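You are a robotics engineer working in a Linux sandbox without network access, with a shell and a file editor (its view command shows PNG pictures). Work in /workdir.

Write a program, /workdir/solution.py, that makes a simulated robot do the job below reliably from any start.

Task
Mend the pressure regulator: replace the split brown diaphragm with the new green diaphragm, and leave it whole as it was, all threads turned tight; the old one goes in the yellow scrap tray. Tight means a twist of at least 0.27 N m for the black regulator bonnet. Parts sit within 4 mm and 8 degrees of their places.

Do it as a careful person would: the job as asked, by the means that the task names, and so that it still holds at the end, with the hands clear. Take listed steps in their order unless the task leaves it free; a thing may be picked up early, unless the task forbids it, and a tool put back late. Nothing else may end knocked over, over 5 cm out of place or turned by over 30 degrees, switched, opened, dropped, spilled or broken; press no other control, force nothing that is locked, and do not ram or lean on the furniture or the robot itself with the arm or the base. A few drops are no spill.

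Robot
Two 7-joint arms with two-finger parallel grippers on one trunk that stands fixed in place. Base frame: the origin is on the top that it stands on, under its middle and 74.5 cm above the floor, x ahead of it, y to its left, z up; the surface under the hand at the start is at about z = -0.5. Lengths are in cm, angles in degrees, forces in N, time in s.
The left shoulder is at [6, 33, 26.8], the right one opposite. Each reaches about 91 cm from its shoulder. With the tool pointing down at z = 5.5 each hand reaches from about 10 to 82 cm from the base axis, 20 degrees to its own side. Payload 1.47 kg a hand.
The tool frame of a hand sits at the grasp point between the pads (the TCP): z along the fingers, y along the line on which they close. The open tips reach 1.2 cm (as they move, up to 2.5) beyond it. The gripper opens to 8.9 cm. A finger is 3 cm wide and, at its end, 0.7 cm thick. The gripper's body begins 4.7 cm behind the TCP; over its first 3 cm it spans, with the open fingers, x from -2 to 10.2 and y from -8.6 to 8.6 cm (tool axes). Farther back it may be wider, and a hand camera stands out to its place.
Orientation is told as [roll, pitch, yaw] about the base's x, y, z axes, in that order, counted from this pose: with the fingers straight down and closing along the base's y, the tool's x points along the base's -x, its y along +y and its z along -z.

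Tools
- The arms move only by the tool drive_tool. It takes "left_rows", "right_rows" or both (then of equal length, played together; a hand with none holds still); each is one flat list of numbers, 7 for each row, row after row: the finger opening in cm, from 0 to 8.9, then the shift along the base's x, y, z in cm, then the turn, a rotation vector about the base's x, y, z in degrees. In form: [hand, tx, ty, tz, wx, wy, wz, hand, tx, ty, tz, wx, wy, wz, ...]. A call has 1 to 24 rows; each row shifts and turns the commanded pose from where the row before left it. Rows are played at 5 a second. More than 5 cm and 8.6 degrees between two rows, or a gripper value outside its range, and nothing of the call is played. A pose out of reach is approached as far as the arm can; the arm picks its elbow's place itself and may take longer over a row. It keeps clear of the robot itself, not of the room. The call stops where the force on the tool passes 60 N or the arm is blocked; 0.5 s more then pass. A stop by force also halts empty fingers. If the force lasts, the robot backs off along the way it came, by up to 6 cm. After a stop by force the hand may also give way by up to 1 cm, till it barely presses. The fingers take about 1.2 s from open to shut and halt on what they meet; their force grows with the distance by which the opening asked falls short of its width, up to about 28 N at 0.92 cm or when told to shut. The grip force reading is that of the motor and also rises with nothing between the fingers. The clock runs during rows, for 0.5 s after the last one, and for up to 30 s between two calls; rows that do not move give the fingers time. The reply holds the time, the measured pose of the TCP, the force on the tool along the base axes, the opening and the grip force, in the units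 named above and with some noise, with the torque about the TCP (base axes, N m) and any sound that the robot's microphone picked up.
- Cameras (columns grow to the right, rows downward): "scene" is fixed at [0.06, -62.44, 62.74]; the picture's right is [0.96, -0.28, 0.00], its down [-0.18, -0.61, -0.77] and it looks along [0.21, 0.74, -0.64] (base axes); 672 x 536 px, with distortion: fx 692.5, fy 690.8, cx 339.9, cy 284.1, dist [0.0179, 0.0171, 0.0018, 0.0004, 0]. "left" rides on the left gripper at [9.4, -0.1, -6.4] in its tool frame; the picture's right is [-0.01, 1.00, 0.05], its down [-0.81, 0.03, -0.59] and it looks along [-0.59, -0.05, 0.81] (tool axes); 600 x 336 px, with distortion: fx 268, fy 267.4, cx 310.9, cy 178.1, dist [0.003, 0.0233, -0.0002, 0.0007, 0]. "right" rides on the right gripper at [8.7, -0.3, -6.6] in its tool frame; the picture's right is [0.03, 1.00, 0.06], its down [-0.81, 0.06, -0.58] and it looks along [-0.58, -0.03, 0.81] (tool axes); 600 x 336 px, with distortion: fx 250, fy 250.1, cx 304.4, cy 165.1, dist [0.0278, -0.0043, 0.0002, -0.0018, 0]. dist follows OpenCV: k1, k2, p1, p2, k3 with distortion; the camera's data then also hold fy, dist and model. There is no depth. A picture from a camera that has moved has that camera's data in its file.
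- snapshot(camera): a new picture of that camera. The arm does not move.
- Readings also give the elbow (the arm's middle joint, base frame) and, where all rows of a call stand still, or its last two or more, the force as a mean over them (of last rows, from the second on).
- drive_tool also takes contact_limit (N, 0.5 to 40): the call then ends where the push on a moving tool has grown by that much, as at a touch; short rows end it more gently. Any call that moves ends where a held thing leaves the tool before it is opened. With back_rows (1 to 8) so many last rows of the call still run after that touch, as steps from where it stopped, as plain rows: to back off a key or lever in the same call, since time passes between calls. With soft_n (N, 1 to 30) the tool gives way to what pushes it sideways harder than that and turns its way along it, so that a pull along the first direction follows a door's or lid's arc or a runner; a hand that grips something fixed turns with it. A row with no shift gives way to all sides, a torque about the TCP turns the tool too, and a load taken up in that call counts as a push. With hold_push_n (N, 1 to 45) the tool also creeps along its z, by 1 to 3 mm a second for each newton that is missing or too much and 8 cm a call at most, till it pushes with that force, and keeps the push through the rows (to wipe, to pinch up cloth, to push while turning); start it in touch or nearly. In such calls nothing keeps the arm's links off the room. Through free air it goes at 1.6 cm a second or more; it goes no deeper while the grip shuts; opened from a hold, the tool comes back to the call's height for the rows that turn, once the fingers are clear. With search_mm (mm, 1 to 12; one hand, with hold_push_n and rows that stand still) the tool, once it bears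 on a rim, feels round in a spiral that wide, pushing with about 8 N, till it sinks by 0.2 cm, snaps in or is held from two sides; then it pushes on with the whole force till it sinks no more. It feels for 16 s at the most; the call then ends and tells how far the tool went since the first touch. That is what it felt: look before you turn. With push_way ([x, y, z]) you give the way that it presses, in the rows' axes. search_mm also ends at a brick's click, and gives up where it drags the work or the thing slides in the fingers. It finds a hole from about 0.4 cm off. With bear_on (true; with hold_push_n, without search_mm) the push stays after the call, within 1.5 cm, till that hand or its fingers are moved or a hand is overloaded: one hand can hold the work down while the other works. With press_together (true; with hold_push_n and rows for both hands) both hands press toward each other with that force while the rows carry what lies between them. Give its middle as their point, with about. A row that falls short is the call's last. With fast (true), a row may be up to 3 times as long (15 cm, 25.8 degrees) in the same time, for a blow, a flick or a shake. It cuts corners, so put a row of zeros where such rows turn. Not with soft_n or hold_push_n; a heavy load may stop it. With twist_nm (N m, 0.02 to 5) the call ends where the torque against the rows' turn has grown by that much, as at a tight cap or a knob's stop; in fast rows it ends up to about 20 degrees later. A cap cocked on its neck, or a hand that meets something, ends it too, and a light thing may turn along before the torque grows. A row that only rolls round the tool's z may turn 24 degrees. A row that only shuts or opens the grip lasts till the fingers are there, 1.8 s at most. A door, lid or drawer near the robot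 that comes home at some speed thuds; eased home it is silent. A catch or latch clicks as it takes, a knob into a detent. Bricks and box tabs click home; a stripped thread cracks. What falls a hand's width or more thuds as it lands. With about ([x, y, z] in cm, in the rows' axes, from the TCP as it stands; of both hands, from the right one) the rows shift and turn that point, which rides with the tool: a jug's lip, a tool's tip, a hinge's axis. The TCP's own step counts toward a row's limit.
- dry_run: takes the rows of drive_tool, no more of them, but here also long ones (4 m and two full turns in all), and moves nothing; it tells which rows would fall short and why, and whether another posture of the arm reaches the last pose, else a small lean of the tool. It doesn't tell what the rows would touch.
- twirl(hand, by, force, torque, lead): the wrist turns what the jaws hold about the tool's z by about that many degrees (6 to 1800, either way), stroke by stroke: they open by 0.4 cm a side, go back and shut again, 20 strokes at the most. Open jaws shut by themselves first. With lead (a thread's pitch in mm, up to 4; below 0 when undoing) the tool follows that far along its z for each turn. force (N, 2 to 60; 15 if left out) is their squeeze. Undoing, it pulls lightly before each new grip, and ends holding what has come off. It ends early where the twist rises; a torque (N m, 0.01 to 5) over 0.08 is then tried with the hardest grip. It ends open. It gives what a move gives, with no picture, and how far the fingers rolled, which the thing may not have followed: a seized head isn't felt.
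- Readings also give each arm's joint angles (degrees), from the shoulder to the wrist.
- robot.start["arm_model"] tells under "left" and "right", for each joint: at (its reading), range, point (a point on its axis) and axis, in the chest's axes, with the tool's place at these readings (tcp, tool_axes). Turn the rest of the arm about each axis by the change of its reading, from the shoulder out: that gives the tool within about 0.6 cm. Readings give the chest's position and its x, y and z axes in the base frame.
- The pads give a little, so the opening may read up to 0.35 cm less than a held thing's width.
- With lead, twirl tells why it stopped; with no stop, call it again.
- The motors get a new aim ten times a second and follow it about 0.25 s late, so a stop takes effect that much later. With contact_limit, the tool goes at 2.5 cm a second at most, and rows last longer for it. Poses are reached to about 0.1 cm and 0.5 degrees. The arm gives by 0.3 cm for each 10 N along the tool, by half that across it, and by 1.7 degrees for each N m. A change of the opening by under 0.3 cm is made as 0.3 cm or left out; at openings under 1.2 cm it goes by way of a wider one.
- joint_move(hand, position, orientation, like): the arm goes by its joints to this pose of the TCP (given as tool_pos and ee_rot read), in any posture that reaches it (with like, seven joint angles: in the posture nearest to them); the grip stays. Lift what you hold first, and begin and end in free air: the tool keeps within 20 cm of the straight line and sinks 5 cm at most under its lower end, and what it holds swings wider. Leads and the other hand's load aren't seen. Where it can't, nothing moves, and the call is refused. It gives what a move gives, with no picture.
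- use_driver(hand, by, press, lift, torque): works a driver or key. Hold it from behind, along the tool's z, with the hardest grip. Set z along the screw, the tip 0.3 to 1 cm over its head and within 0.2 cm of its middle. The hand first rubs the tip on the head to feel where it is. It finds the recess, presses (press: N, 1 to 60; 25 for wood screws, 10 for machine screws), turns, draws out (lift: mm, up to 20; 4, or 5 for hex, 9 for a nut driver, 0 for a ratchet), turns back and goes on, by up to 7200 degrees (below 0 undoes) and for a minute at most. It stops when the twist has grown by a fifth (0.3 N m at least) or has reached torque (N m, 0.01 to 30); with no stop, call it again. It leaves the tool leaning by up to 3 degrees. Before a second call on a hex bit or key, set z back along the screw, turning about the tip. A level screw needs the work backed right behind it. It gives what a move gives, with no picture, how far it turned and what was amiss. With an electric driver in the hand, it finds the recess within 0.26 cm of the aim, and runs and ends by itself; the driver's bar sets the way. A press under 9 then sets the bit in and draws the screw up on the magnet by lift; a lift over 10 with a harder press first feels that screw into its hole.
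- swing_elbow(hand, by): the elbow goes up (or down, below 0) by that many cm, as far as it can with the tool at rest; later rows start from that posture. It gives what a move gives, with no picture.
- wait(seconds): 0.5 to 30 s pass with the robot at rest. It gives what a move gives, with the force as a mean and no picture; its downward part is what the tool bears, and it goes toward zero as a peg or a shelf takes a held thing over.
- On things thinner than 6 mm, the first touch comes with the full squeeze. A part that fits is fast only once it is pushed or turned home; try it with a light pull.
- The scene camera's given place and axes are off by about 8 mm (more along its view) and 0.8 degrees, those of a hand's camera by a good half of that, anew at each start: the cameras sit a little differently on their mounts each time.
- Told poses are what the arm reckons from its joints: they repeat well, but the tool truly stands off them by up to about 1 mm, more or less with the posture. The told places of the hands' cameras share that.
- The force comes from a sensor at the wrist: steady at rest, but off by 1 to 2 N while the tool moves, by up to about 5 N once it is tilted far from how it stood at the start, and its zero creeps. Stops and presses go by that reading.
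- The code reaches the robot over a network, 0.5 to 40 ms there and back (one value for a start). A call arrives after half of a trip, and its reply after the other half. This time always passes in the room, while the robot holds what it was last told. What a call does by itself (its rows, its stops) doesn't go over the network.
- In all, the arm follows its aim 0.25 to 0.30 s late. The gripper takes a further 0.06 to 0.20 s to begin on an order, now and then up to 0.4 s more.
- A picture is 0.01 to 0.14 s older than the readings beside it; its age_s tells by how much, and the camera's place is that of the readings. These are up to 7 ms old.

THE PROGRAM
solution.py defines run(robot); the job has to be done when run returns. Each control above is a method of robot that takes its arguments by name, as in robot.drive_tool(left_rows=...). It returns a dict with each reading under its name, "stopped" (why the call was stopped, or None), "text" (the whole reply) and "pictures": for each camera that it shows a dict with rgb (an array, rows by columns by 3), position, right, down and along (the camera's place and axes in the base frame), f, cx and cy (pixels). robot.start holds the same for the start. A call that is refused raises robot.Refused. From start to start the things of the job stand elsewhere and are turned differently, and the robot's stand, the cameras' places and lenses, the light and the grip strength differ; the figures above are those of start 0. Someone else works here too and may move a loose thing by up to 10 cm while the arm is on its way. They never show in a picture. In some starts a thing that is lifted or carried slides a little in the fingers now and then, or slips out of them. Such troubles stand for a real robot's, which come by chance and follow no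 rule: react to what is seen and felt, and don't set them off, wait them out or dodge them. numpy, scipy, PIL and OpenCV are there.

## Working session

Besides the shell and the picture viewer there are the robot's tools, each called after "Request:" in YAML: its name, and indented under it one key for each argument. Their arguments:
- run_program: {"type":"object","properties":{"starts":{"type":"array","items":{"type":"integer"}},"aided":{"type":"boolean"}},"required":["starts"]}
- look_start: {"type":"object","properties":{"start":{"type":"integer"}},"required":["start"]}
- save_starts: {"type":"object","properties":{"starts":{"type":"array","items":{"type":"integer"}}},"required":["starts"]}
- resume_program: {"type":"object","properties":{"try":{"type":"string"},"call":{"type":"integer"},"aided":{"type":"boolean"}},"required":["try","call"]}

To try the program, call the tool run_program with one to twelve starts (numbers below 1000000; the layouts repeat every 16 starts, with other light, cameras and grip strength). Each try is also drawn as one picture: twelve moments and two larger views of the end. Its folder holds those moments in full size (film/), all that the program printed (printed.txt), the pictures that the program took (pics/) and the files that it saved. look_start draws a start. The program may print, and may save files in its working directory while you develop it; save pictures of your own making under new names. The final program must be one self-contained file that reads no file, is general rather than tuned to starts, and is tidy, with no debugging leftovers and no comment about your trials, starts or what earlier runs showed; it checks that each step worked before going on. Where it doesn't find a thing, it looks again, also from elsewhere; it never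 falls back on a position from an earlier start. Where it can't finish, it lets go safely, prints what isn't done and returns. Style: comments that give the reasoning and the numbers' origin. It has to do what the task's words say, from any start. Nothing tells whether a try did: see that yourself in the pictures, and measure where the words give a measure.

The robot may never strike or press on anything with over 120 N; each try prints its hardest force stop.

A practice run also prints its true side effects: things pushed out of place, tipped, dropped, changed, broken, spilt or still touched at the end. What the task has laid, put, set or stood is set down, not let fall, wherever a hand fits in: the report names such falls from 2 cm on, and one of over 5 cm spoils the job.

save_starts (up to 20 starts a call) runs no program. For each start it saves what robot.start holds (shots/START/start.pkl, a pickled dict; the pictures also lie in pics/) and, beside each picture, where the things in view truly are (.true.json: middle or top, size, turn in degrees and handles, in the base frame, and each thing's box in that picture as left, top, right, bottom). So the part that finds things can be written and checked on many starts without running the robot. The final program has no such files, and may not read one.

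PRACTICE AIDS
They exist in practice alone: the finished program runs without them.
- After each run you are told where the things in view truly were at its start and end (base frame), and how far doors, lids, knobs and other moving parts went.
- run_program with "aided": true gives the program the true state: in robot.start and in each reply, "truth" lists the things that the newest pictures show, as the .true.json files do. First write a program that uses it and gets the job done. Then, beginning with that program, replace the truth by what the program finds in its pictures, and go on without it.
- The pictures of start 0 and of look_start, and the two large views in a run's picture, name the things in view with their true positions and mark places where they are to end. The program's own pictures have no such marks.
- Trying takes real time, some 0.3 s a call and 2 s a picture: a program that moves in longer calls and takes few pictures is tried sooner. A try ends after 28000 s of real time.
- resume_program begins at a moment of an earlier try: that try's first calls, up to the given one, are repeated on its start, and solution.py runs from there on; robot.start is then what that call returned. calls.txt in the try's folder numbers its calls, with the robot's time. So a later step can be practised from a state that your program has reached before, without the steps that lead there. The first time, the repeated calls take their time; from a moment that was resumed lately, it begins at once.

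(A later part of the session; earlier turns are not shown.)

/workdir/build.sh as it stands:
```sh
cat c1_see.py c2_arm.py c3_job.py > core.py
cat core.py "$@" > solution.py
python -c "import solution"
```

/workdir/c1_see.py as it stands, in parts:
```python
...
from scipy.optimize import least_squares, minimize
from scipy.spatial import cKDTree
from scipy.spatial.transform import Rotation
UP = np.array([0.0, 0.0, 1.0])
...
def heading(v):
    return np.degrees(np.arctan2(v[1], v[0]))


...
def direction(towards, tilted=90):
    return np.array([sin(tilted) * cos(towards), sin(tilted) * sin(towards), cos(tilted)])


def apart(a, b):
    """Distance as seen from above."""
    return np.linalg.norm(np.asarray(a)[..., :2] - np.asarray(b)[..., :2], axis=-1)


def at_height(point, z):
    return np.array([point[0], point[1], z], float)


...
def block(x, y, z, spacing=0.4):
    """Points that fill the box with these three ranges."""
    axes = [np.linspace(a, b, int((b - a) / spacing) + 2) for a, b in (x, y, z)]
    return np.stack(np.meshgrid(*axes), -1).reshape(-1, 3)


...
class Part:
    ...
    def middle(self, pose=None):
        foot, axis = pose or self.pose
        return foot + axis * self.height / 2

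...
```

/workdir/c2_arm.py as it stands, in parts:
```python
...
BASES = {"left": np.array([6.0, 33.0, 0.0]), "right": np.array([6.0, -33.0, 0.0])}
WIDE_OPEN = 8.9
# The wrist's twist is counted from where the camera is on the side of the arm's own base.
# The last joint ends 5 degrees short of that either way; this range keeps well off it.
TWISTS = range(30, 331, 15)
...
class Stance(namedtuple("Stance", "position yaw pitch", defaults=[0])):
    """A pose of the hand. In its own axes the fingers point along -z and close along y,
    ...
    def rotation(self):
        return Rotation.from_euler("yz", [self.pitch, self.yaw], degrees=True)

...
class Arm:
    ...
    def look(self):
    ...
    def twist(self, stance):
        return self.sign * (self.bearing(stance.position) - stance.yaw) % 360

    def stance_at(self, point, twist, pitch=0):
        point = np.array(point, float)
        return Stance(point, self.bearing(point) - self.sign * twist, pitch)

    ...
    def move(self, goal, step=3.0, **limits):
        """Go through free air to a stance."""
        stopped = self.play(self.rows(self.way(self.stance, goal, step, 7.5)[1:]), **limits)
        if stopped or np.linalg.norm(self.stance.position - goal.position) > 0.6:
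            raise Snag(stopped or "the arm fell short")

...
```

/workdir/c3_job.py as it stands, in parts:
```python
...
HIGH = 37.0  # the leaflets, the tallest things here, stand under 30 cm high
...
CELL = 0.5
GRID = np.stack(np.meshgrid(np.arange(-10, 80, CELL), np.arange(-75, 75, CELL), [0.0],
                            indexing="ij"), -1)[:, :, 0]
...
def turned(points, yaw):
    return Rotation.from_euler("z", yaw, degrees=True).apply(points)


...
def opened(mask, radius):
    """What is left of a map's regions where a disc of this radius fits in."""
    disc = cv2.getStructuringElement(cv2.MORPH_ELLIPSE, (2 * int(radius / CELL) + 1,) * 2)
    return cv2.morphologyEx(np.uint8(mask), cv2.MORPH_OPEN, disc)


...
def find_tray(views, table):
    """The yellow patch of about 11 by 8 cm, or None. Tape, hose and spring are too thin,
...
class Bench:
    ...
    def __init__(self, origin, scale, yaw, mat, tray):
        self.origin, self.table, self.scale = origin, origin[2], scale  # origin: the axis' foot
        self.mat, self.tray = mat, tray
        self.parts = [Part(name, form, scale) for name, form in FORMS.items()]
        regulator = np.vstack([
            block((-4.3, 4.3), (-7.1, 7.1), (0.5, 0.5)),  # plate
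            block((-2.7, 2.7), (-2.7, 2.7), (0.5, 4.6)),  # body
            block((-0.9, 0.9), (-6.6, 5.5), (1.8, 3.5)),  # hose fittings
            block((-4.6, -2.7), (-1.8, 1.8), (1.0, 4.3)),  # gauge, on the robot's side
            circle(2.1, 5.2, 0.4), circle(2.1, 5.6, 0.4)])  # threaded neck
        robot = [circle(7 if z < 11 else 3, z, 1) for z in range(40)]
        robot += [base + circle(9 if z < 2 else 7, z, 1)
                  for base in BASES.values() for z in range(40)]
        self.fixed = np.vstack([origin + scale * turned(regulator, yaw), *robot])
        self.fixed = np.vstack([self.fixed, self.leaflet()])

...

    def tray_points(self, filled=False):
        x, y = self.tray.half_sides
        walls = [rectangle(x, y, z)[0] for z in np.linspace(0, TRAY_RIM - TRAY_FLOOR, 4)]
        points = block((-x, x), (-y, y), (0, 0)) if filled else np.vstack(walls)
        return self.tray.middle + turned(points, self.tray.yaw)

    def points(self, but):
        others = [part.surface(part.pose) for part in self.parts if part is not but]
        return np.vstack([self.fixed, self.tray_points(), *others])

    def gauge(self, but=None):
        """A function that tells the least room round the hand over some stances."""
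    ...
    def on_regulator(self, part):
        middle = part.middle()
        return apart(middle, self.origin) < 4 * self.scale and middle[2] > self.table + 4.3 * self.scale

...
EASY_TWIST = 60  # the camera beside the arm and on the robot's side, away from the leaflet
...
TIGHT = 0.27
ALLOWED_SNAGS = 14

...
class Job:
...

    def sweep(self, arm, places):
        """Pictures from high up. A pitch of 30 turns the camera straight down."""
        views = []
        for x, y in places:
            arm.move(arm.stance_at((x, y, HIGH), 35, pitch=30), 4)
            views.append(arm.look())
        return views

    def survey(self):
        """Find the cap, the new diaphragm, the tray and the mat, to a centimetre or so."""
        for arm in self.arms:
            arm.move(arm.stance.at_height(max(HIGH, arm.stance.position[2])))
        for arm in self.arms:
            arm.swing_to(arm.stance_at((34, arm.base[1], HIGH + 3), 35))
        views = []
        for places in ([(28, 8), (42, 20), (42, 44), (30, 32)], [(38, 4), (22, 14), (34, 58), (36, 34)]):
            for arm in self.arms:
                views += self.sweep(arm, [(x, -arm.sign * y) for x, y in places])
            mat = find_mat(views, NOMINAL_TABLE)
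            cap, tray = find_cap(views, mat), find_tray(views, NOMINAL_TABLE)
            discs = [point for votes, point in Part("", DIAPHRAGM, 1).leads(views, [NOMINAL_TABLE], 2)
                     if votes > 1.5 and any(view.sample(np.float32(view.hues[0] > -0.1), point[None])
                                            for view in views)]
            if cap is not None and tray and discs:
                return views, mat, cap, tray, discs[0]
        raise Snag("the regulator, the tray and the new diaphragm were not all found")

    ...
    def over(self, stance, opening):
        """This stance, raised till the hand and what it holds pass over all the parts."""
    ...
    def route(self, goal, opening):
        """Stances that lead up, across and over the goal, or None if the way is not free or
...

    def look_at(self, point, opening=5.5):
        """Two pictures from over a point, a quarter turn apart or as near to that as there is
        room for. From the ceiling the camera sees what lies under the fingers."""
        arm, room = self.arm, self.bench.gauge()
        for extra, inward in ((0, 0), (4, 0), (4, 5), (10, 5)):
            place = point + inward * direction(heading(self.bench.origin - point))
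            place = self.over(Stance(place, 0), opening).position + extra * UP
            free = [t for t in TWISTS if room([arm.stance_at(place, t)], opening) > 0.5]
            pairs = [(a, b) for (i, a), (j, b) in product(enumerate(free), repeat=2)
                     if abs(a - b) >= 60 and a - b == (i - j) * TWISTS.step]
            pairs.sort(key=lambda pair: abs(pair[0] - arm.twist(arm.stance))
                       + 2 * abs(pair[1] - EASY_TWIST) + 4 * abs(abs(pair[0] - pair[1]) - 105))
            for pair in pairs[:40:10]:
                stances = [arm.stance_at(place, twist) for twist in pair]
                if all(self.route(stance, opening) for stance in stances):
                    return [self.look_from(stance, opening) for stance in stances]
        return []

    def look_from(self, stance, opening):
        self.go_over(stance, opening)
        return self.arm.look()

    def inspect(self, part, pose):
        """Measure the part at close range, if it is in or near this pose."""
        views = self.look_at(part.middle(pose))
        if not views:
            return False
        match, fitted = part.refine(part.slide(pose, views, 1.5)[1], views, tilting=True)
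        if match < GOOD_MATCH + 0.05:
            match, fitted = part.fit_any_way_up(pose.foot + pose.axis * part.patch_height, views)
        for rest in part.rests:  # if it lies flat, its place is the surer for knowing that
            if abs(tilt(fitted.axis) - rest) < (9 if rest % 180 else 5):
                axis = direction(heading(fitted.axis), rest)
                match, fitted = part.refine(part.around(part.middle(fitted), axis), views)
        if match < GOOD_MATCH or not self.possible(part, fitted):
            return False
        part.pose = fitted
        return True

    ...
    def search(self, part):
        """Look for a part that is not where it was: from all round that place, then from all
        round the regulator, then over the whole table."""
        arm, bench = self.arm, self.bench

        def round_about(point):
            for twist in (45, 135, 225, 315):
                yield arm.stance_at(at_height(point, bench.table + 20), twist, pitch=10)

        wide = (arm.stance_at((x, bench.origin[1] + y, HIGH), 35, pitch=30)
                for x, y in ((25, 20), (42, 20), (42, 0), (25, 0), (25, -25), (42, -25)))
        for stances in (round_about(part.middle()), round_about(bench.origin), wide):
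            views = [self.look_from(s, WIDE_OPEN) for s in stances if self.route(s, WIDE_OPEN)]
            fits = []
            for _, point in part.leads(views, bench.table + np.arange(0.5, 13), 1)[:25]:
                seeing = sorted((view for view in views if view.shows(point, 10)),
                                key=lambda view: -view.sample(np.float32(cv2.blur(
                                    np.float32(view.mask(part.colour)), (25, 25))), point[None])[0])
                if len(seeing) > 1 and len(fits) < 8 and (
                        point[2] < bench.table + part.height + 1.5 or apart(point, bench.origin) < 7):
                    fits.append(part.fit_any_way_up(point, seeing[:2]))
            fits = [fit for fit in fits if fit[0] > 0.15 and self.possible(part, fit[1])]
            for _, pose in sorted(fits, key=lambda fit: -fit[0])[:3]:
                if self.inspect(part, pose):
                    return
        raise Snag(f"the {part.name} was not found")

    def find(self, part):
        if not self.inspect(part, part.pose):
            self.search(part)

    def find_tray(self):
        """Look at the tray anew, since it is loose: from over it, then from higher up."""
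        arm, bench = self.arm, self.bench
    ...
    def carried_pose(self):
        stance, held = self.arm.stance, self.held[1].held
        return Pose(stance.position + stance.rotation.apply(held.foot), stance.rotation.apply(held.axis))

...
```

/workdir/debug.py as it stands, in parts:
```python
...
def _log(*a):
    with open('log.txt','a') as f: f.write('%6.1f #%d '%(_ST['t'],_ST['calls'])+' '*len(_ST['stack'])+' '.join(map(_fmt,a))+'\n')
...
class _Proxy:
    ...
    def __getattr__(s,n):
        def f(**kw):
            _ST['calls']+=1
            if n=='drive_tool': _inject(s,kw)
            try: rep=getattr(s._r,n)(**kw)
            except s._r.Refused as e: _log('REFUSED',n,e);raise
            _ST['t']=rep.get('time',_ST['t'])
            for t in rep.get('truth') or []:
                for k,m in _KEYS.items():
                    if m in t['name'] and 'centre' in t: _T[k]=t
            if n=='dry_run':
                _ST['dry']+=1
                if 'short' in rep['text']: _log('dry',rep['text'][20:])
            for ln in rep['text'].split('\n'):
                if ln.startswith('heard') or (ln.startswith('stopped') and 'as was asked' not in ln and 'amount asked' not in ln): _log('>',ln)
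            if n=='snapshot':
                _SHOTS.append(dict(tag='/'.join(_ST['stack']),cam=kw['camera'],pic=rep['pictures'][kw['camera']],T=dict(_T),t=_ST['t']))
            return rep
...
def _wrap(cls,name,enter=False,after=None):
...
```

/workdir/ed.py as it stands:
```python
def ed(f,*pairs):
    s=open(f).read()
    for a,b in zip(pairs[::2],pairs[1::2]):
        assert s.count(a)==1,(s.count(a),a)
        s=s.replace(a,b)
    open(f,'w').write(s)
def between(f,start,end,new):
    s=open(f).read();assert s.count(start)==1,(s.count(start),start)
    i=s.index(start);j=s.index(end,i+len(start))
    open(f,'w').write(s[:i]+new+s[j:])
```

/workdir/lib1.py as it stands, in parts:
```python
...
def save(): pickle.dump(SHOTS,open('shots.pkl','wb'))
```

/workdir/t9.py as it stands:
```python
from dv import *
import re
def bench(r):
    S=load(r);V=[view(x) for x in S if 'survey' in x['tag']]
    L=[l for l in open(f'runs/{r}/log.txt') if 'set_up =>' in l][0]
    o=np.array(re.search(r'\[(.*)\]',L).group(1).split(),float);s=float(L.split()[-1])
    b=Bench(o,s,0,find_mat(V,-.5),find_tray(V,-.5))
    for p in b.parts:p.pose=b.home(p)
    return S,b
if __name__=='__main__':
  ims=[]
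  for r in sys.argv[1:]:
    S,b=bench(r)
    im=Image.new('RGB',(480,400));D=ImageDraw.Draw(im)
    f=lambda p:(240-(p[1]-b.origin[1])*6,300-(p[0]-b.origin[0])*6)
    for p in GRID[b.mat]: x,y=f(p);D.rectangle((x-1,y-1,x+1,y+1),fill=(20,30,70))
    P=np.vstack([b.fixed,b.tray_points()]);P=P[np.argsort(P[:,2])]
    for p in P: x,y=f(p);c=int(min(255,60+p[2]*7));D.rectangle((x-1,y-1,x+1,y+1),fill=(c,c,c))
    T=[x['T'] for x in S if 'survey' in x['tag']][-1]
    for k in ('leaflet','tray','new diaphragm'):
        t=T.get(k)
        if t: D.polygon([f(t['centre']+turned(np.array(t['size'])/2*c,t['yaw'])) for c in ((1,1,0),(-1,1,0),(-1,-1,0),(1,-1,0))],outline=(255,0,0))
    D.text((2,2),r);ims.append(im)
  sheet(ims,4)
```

View /workdir/pics/m1.png

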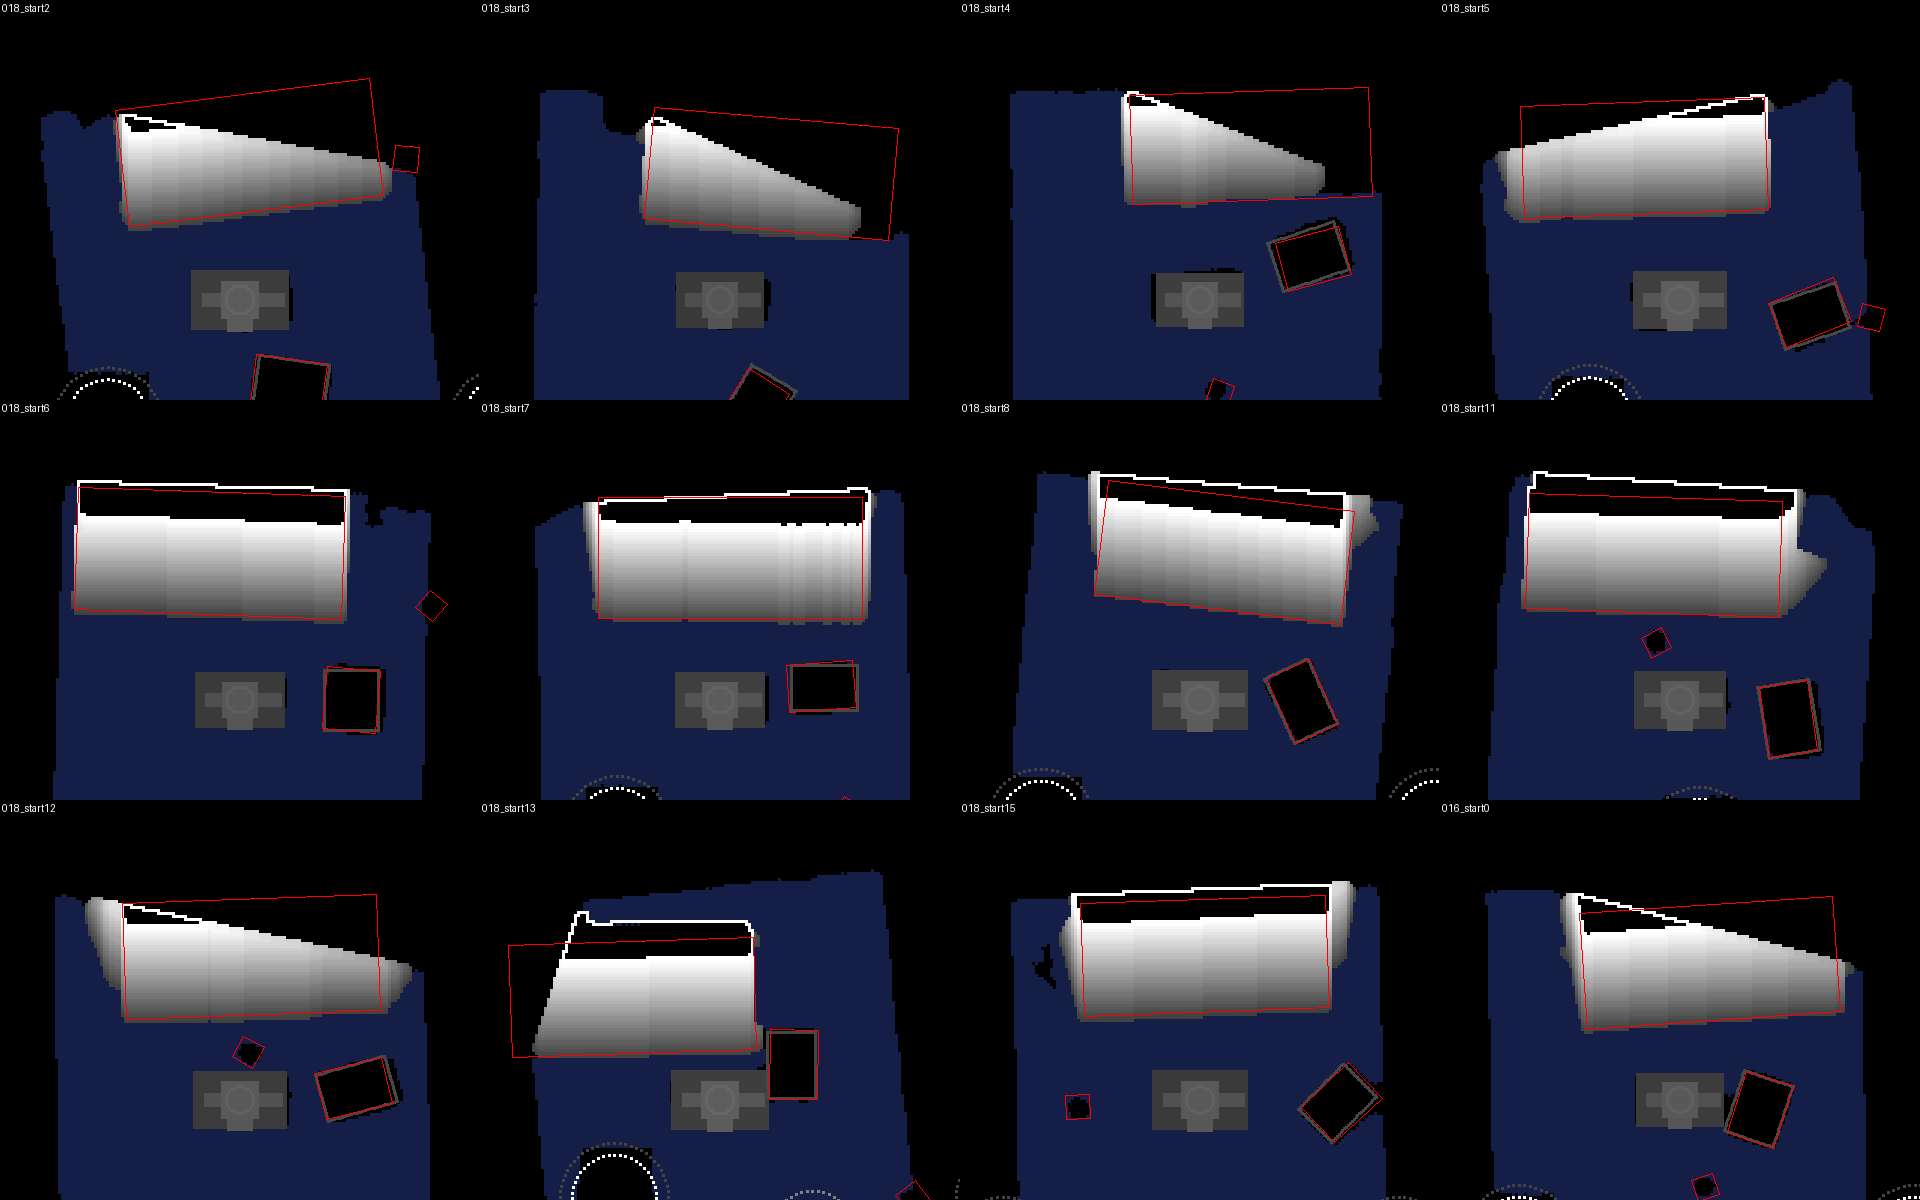

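```bash
cd /workdir && python - <<'EOF'
from ed import *
f='c3_job.py'
between(f,'        self.fixed = np.vstack([self.fixed, self.leaflet()])','    def tray_points','''        corners = cv2.boxPoints(cv2.minAreaRect(np.float32(GRID[mat][:, :2])))
        a, b = sorted(corners, key=lambda corner: corner[0])[2:]  # the mat ends at the wall
        wall = [at_height(a + k * (b - a), z) for k in np.arange(-1, 2, 0.03) for z in range(0, 70, 2)]
        self.fixed = np.vstack([self.fixed, wall, self.leaflet(corners)])

    def leaflet(self, mat_corners):
        """Points on the leaflet's stand, the one large thing on the mat behind the regulator.
        Its front edge is seen without parallax; from there it rises at 60 degrees to 28 cm."""
        known = cKDTree(np.vstack([self.fixed, self.tray_points(filled=True)])[:, :2])
        covered = ~self.mat & (GRID[..., 0] > self.origin[0])
        cells = GRID[covered][:, :2]
        covered[covered] = (Delaunay(mat_corners).find_simplex(cells) >= 0) & (known.query(cells)[0] > 1)
        large = opened(covered, 4) > 0
        if not large.any():
            return np.zeros((0, 3))
        cells = GRID[covered & (ndimage.distance_transform_edt(~large) * CELL < 1.7)]  # with corners

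        def front(yaw, depth):
            x, y, _ = turned(cells, -yaw).T
            return np.percentile(x, 1), y[x < np.percentile(x, 1) + depth]

        yaw = max(np.arange(-25, 25, 0.5), key=lambda yaw: len(front(yaw, 1)[1]))
        x, along = front(yaw, 2.5)
        left, right = along.max() + CELL, along.min() - CELL
        wedge = block((0, 20), (right, left), (0, 28), CELL)
        under = 1 + 1.75 * wedge[:, 0] - wedge[:, 2]
        skin = (under > 0) & ((under < 1) | (wedge[:, 2] == 28) | np.isin(wedge[:, 1], (left, right)))
        return turned(wedge[skin] + [x - CELL, 0, self.table], yaw)

''')
ed('c1_see.py','import cKDTree','import Delaunay, cKDTree')
between(f,'    def sweep(self','    def survey','''    def sweep(self, arm, places):
        """Pictures from high up. A pitch of 30 turns the camera straight down; the wrist
        leans out to the side for that, since the wall may be only 55 cm ahead."""
        views = []
        for x, y in places:
            arm.move(Stance(np.array([x, -arm.sign * y, HIGH]), -90 * arm.sign, 30), 4)
            views.append(arm.look())
        return views

''')
ed(f,'([(28, 8), (42, 20), (42, 44), (30, 32)], [(38, 4), (22, 14), (34, 58), (36, 34)])','([(27, 17), (39, 2), (39, 25), (37, 48)], [(27, 4), (39, 14), (39, 37), (30, 56)])',
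'self.sweep(arm, [(x, -arm.sign * y) for x, y in places])','self.sweep(arm, places)',
'''        wide = (arm.stance_at((x, bench.origin[1] + y, HIGH), 35, pitch=30)
                for x, y in ((25, 20), (42, 20), (42, 0), (25, 0), (25, -25), (42, -25)))
''','''        wide = (Stance(np.array([x, bench.origin[1] + y, HIGH]), -90 * arm.sign, 30)
                for x, y in ((25, 20), (39, 20), (39, 0), (25, 0), (25, -25), (39, -25)))
''')
between(f,'    def look_at(self','    def look_from','''    def look_at(self, part, point, opening=5.5):
        """Two clear pictures of a point from over it, or from as near to that as there is
        room, and about a quarter turn apart. From there the camera sees past the fingers."""
        arm, room = self.arm, self.bench.gauge()
        others = cKDTree(self.bench.points(but=part))

        def clear(stance):
            sight = np.linspace(point, stance.position + stance.rotation.apply(EYE), 50)[5:]
            return room([stance], opening) > 0.7 and others.query(sight)[0].min() > 0.4

        aside = [5 * direction(heading(self.bench.origin - point) + k * 60) for k in (0, 1, -1, 2, -2, 3)]
        for shift in [0, 4 * UP] + [shift + z * UP for z in (4, 10) for shift in aside]:
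            place = self.over(Stance(point, 0), opening).position + shift
            free = [twist for twist in TWISTS if clear(arm.stance_at(place, twist))]
            pairs = [(a, b) for (i, a), (j, b) in product(enumerate(free), repeat=2)
                     if 60 <= abs(a - b) <= 180 and a - b == (i - j) * TWISTS.step]
            pairs.sort(key=lambda pair: abs(pair[0] - arm.twist(arm.stance))
                       + 2 * abs(pair[1] - EASY_TWIST) + 4 * abs(abs(pair[0] - pair[1]) - 105))
            for pair in pairs[:20:10]:
                stances = [arm.stance_at(place, twist) for twist in pair]
                if all(self.route(stance, opening) for stance in stances):
                    return [self.look_from(stance, opening) for stance in stances]
        return []

''')
ed(f,'self.look_at(part.middle(pose))','self.look_at(part, part.middle(pose))')
ed('c2_arm.py','WIDE_OPEN = 8.9\n','WIDE_OPEN = 8.9\nEYE = (-9, 0, 6.5)  # about where the camera sits, in the axes of a Stance\n')
EOF
sh build.sh debug.py;python t9.py 018_start{2,3,4,5,6,7,8,11,12,13,15} 016_start0;python -c "
from PIL import Image
i=Image.open('pics/m1.png');i.resize((1280,800)).save('pics/m1.png')"; grep -h -B6 -A12 "PRINT Try" runs/018_start{5,6,8}/log.txt | cut -c1-180
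```

```text
12 (1920, 1200)
 429.7 #378  refine => <spring> (0.65 Pose([33.99 15.1   0.03] t1 h138)) (V58 V59) true [34.  15.1  1.8] 0.00 0
 429.7 #378  refine => <spring> (0.65 Pose([33.94 15.13  0.01] t0 h0)) (V58 V59) true [34.  15.1  1.8] 0.00 0
 429.7 #378 inspect => <spring> True Pose([33.94 15.13  0.01] t0 h0) moved [-0.04  0.01  0.05] off 0.02
 430.5 #379 put_on <spring>
 430.5 #380   best_grasp => (St([33.94 15.13  4.28] y-0 p0) 2.06 3.66 Pose([ 0.    0.   -4.27] t0 h0))
 434.6 #384   refine => <spring> (0.00 Pose([33.77 15.23  0.01] t0 h0)) (V60) true [37.3  9.4  1.8] 0.00 0
 434.6 #384 PRINT Trying again: the spring has moved
 443.5 #394  refine => <spring> (0.00 Pose([32.46 13.88 -0.49] t8 h74)) (V61 V62) true [37.3  9.4  1.8] 0.00 0
 443.5 #394  fit_any_way_up => <spring> [33.94 15.13  1.73] (0.00 Pose([32.84 15.33  1.  ] t11 h-35)) (V61 V62)
 443.5 #394 inspect => <spring> False Pose([33.94 15.13  0.01] t0 h0) moved [0. 0. 0.] off 0.02
 443.5 #394 search <spring>
 462.6 #418  fit_any_way_up => <spring> [37.33  9.45  1.49] (0.58 Pose([37.32  9.41 -0.05] t1 h139)) (V63 V65)
 462.6 #418  fit_any_way_up => <spring> [28.07 -4.66  4.49] (0.18 Pose([28.51 -5.78  0.7 ] t83 h-165)) (V65 V63)
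 474.6 #429   refine => <spring> (0.64 Pose([37.38  9.5   0.04] t1 h158)) (V67 V68) true [37.3  9.4  1.8] 0.00 0
 474.6 #429   refine => <spring> (0.64 Pose([37.32  9.52  0.03] t0 h0)) (V67 V68) true [37.3  9.4  1.8] 0.00 0
 474.6 #429  inspect => <spring> True Pose([37.32  9.52  0.03] t0 h0) moved [-0.    0.11  0.08] off 0.04
 484.0 #439  refine => <slip ring> (0.57 Pose([25.93 18.03  5.96] t0 h-42)) (V69 V70) true [25.9 17.9  6.4] 5.90 0
 484.0 #439  refine => <slip ring> (0.57 Pose([25.93 18.03  5.97] t0 h0)) (V69 V70) true [25.9 17.9  6.4] 5.90 0
 484.0 #439 inspect => <slip ring> True Pose([25.93 18.03  5.97] t0 h0) moved [0.   0.05 0.06] HOME [-0.03  0.06  0.08]
--
 411.1 #352  refine => <spring> (0.62 Pose([ 28.03 -18.93  -0.74] t1 h130)) (V58 V59) true [ 28.1 -18.9   0.9] -0.80 0
 411.1 #352  refine => <spring> (0.62 Pose([ 28.   -18.91  -0.74] t0 h0)) (V58 V59) true [ 28.1 -18.9   0.9] -0.80 0
 411.1 #352 inspect => <spring> True Pose([ 28.   -18.91  -0.74] t0 h0) moved [-0.06 -0.01 -0.01] off 0.03
 412.0 #353 put_on <spring>
 412.0 #354   best_grasp => (St([ 28.   -18.91   3.45] y-27 p0) 1.96 3.56 Pose([ 0.    0.   -4.18] t0 h0))
 416.1 #358   refine => <spring> (0.00 Pose([ 28.58 -18.73  -0.74] t0 h0)) (V60) true [ 20.5 -18.    0.9] -0.80 0
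 416.1 #358 PRINT Trying again: the spring has moved
 425.6 #368  refine => <spring> (0.00 Pose([ 30.37 -19.93  -1.  ] t15 h165)) (V61 V62) true [ 20.5 -18.    0.9] -0.80 0
 425.6 #368  fit_any_way_up => <spring> [ 28.   -18.91   0.9 ] (0.00 Pose([ 30.1  -19.93  -1.23] t7 h179)) (V61 V62)
 425.6 #368 inspect => <spring> False Pose([ 28.   -18.91  -0.74] t0 h0) moved [0. 0. 0.] off 0.03
 425.6 #368 search <spring>
 446.9 #393  fit_any_way_up => <spring> [ 20.7  -17.96   1.73] (0.64 Pose([ 20.43 -18.07  -0.6 ] t2 h-13)) (V66 V64)
 446.9 #393  fit_any_way_up => <spring> [ 40.86 -13.57  -0.27] (0.30 Pose([ 38.36 -15.69   4.97] t86 h131)) (V63 V66)
 459.3 #404   refine => <spring> (0.58 Pose([ 20.52 -18.04  -0.72] t1 h145)) (V67 V68) true [ 20.5 -18.    0.9] -0.80 0
 459.3 #404   refine => <spring> (0.58 Pose([ 20.48 -18.01  -0.73] t0 h0)) (V67 V68) true [ 20.5 -18.    0.9] -0.80 0
 459.3 #404  inspect => <spring> True Pose([ 20.48 -18.01  -0.73] t0 h0) moved [ 0.05  0.06 -0.12] off 0.04
 470.5 #415  refine => <slip ring> (0.63 Pose([ 37.04 -14.58   4.86] t0 h132)) (V69 V70) true [ 37.  -14.5   5.4] 4.80 0
 470.5 #415  refine => <slip ring> (0.64 Pose([ 37.03 -14.57   4.86] t0 h0)) (V69 V70) true [ 37.  -14.5   5.4] 4.80 0
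 470.5 #415 inspect => <slip ring> True Pose([ 37.03 -14.57   4.86] t0 h0) moved [ 0.01 -0.01 -0.02] HOME [-0.   -0.07  0.01]
--
 544.4 #483 put_on <bonnet>
 544.4 #484   best_grasp => (St([33.97 22.97  6.63] y40 p0) 3.80 5.40 Pose([ 0.    0.   -6.65] t0 h0))
 548.0 #488   refine => <bonnet> (0.52 Pose([33.98 22.98 -0.02] t0 h0)) (V74) true [34.  23.   3.9] -0.10 0
 551.5 #490   refine => <bonnet> (0.39 Pose([34.01 23.01 -0.02] t0 h0)) (V75) true [34.  23.   3.9] -0.10 0
 556.0 #495  take => <bonnet> gap 3.72 w 3.80 F [-0.1 -0.3  0. ] [  46.  -16.  -30.  163.  -15.   32. -109.]
 557.9 #497   > stopped in row 8 (left hand): the held thing left the tool; the commanded pose is now the measured one
 557.9 #497 PRINT Trying again: stopped in row 8 (left hand): the held thing left the tool; the commanded pose is now the measured one
 567.6 #507  refine => <bonnet> (0.49 Pose([34.23 23.43  0.03] t0 h-169)) (V76 V77) true [34.2 23.4  3.9] -0.10 0
 567.6 #507  refine => <bonnet> (0.49 Pose([34.2  23.43  0.03] t0 h0)) (V76 V77) true [34.2 23.4  3.9] -0.10 0
 567.6 #507 inspect => <bonnet> True Pose([34.2  23.43  0.03] t0 h0) moved [0.21 0.53 0.11] off 0.11
 577.6 #517  refine => <spring seat> (0.36 Pose([26.53  6.52  9.05] t0 h-174)) (V78 V79) true [26.5  6.5 10.9] 9.00 0
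 577.6 #517  refine => <spring seat> (0.36 Pose([26.51  6.52  9.05] t0 h0)) (V78 V79) true [26.5  6.5 10.9] 9.00 0
 577.6 #517 inspect => <spring seat> True Pose([26.51  6.52  9.05] t0 h0) moved [ 0.01  0.01 -0.02] HOME [-0.02  0.    0.01]
 587.6 #527  refine => <bonnet> (0.48 Pose([34.22 23.44  0.  ] t0 h-140)) (V80 V81) true [34.2 23.4  3.9] -0.10 0
 587.6 #527  refine => <bonnet> (0.48 Pose([34.21 23.43  0.  ] t0 h0)) (V80 V81) true [34.2 23.4  3.9] -0.10 0
 587.6 #527 inspect => <bonnet> True Pose([34.21 23.43  0.  ] t0 h0) moved [ 0.01 -0.   -0.02] off 0.09
 588.5 #528 put_on <bonnet>
 588.5 #529   best_grasp => (St([34.21 23.43  6.65] y41 p0) 3.80 5.40 Pose([ 0.    0.   -6.65] t0 h0))
 591.0 #532   refine => <bonnet> (0.52 Pose([34.19 23.42  0.  ] t0 h0)) (V82) true [34.2 23.4  3.9] -0.10 0
```

View /workdir/pics/m1.png

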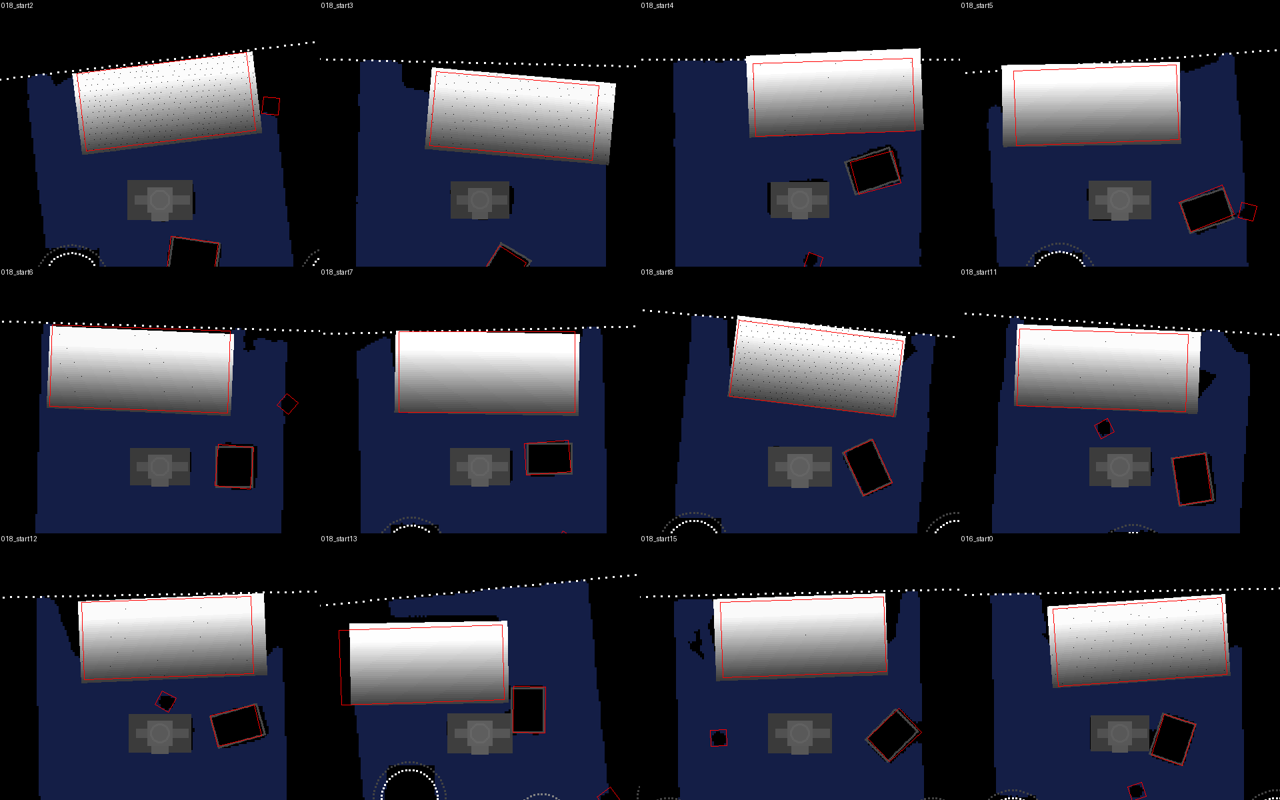

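```bash
cd /workdir && python - <<'EOF'
from ed import *
f='c3_job.py'
ed(f,'''        x, along = front(yaw, 2.5)
        left, right = along.max() + CELL, along.min() - CELL
''','''        x, along = front(yaw, 2)
        left, right = along.max(), along.min()
''',
'''            self.search(part)
''','''            self.search(part)
        if part is self.bench.parts[0] and not self.bench.on_regulator(part):
            self.find_tray()
''')
ed('debug.py',"""            if n=='drive_tool': _inject(s,kw)
            try: rep=getattr(s._r,n)(**kw)""","""            try: rep=(n=='drive_tool' and _inject(s._r,kw)) or getattr(s._r,n)(**kw)""")
EOF
cat > chaos.py <<'EOF'


# ======== fault injection
_CH=dict(left=None,done=set(),rng=None)
_P=0.6
def _after_take(j,r,p):
    if _CH['rng'] is None:_CH['rng']=np.random.default_rng(int(j.bench.origin[0]*1e6))
    _CH['left']=int(_CH['rng'].integers(3,14)) if p.name not in _CH['done'] and _CH['rng'].random()<_P else None
_wrap(Job,'take',after=_after_take)
_wrap(Job,'go_over')
def _inject(robot,kw):
    j=_ST['job']
    if not j or not j.held or _CH['left'] is None or 'go_over' not in _ST['stack']: return
    key=j.arm.side+'_rows';rows=np.reshape(kw[key],(-1,7))
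    if _CH['left']>=len(rows): _CH['left']-=len(rows);return
    k=_CH['left'];_CH['left']=None;_CH['done'].add(j.held[0].name)
    rows=rows[:k+3].copy();rows[k:,0]=j.arm.gap+1.0
    _log('INJECT',j.held[0],j.carried_pose())
    robot.drive_tool(**{key:rows.ravel().tolist()+[float(j.arm.gap+1),0,0,0,0,0,0]*2})
    _ST['calls']+=1
    rep=robot.drive_tool(**{key:[0,0,0,0,0,0,0]});rep['stopped']='drop '+j.held[0].name
    return rep
def print(*a):
    _log('PRINT',*a)
    if 'Trying' not in a[0]: builtins.print(a[0][:150])
EOF
sed -i 's/^ALLOWED_SNAGS = 14/ALLOWED_SNAGS = 24/' c3_job.py; sh build.sh debug.py chaos.py
```

```text
(no output)
```

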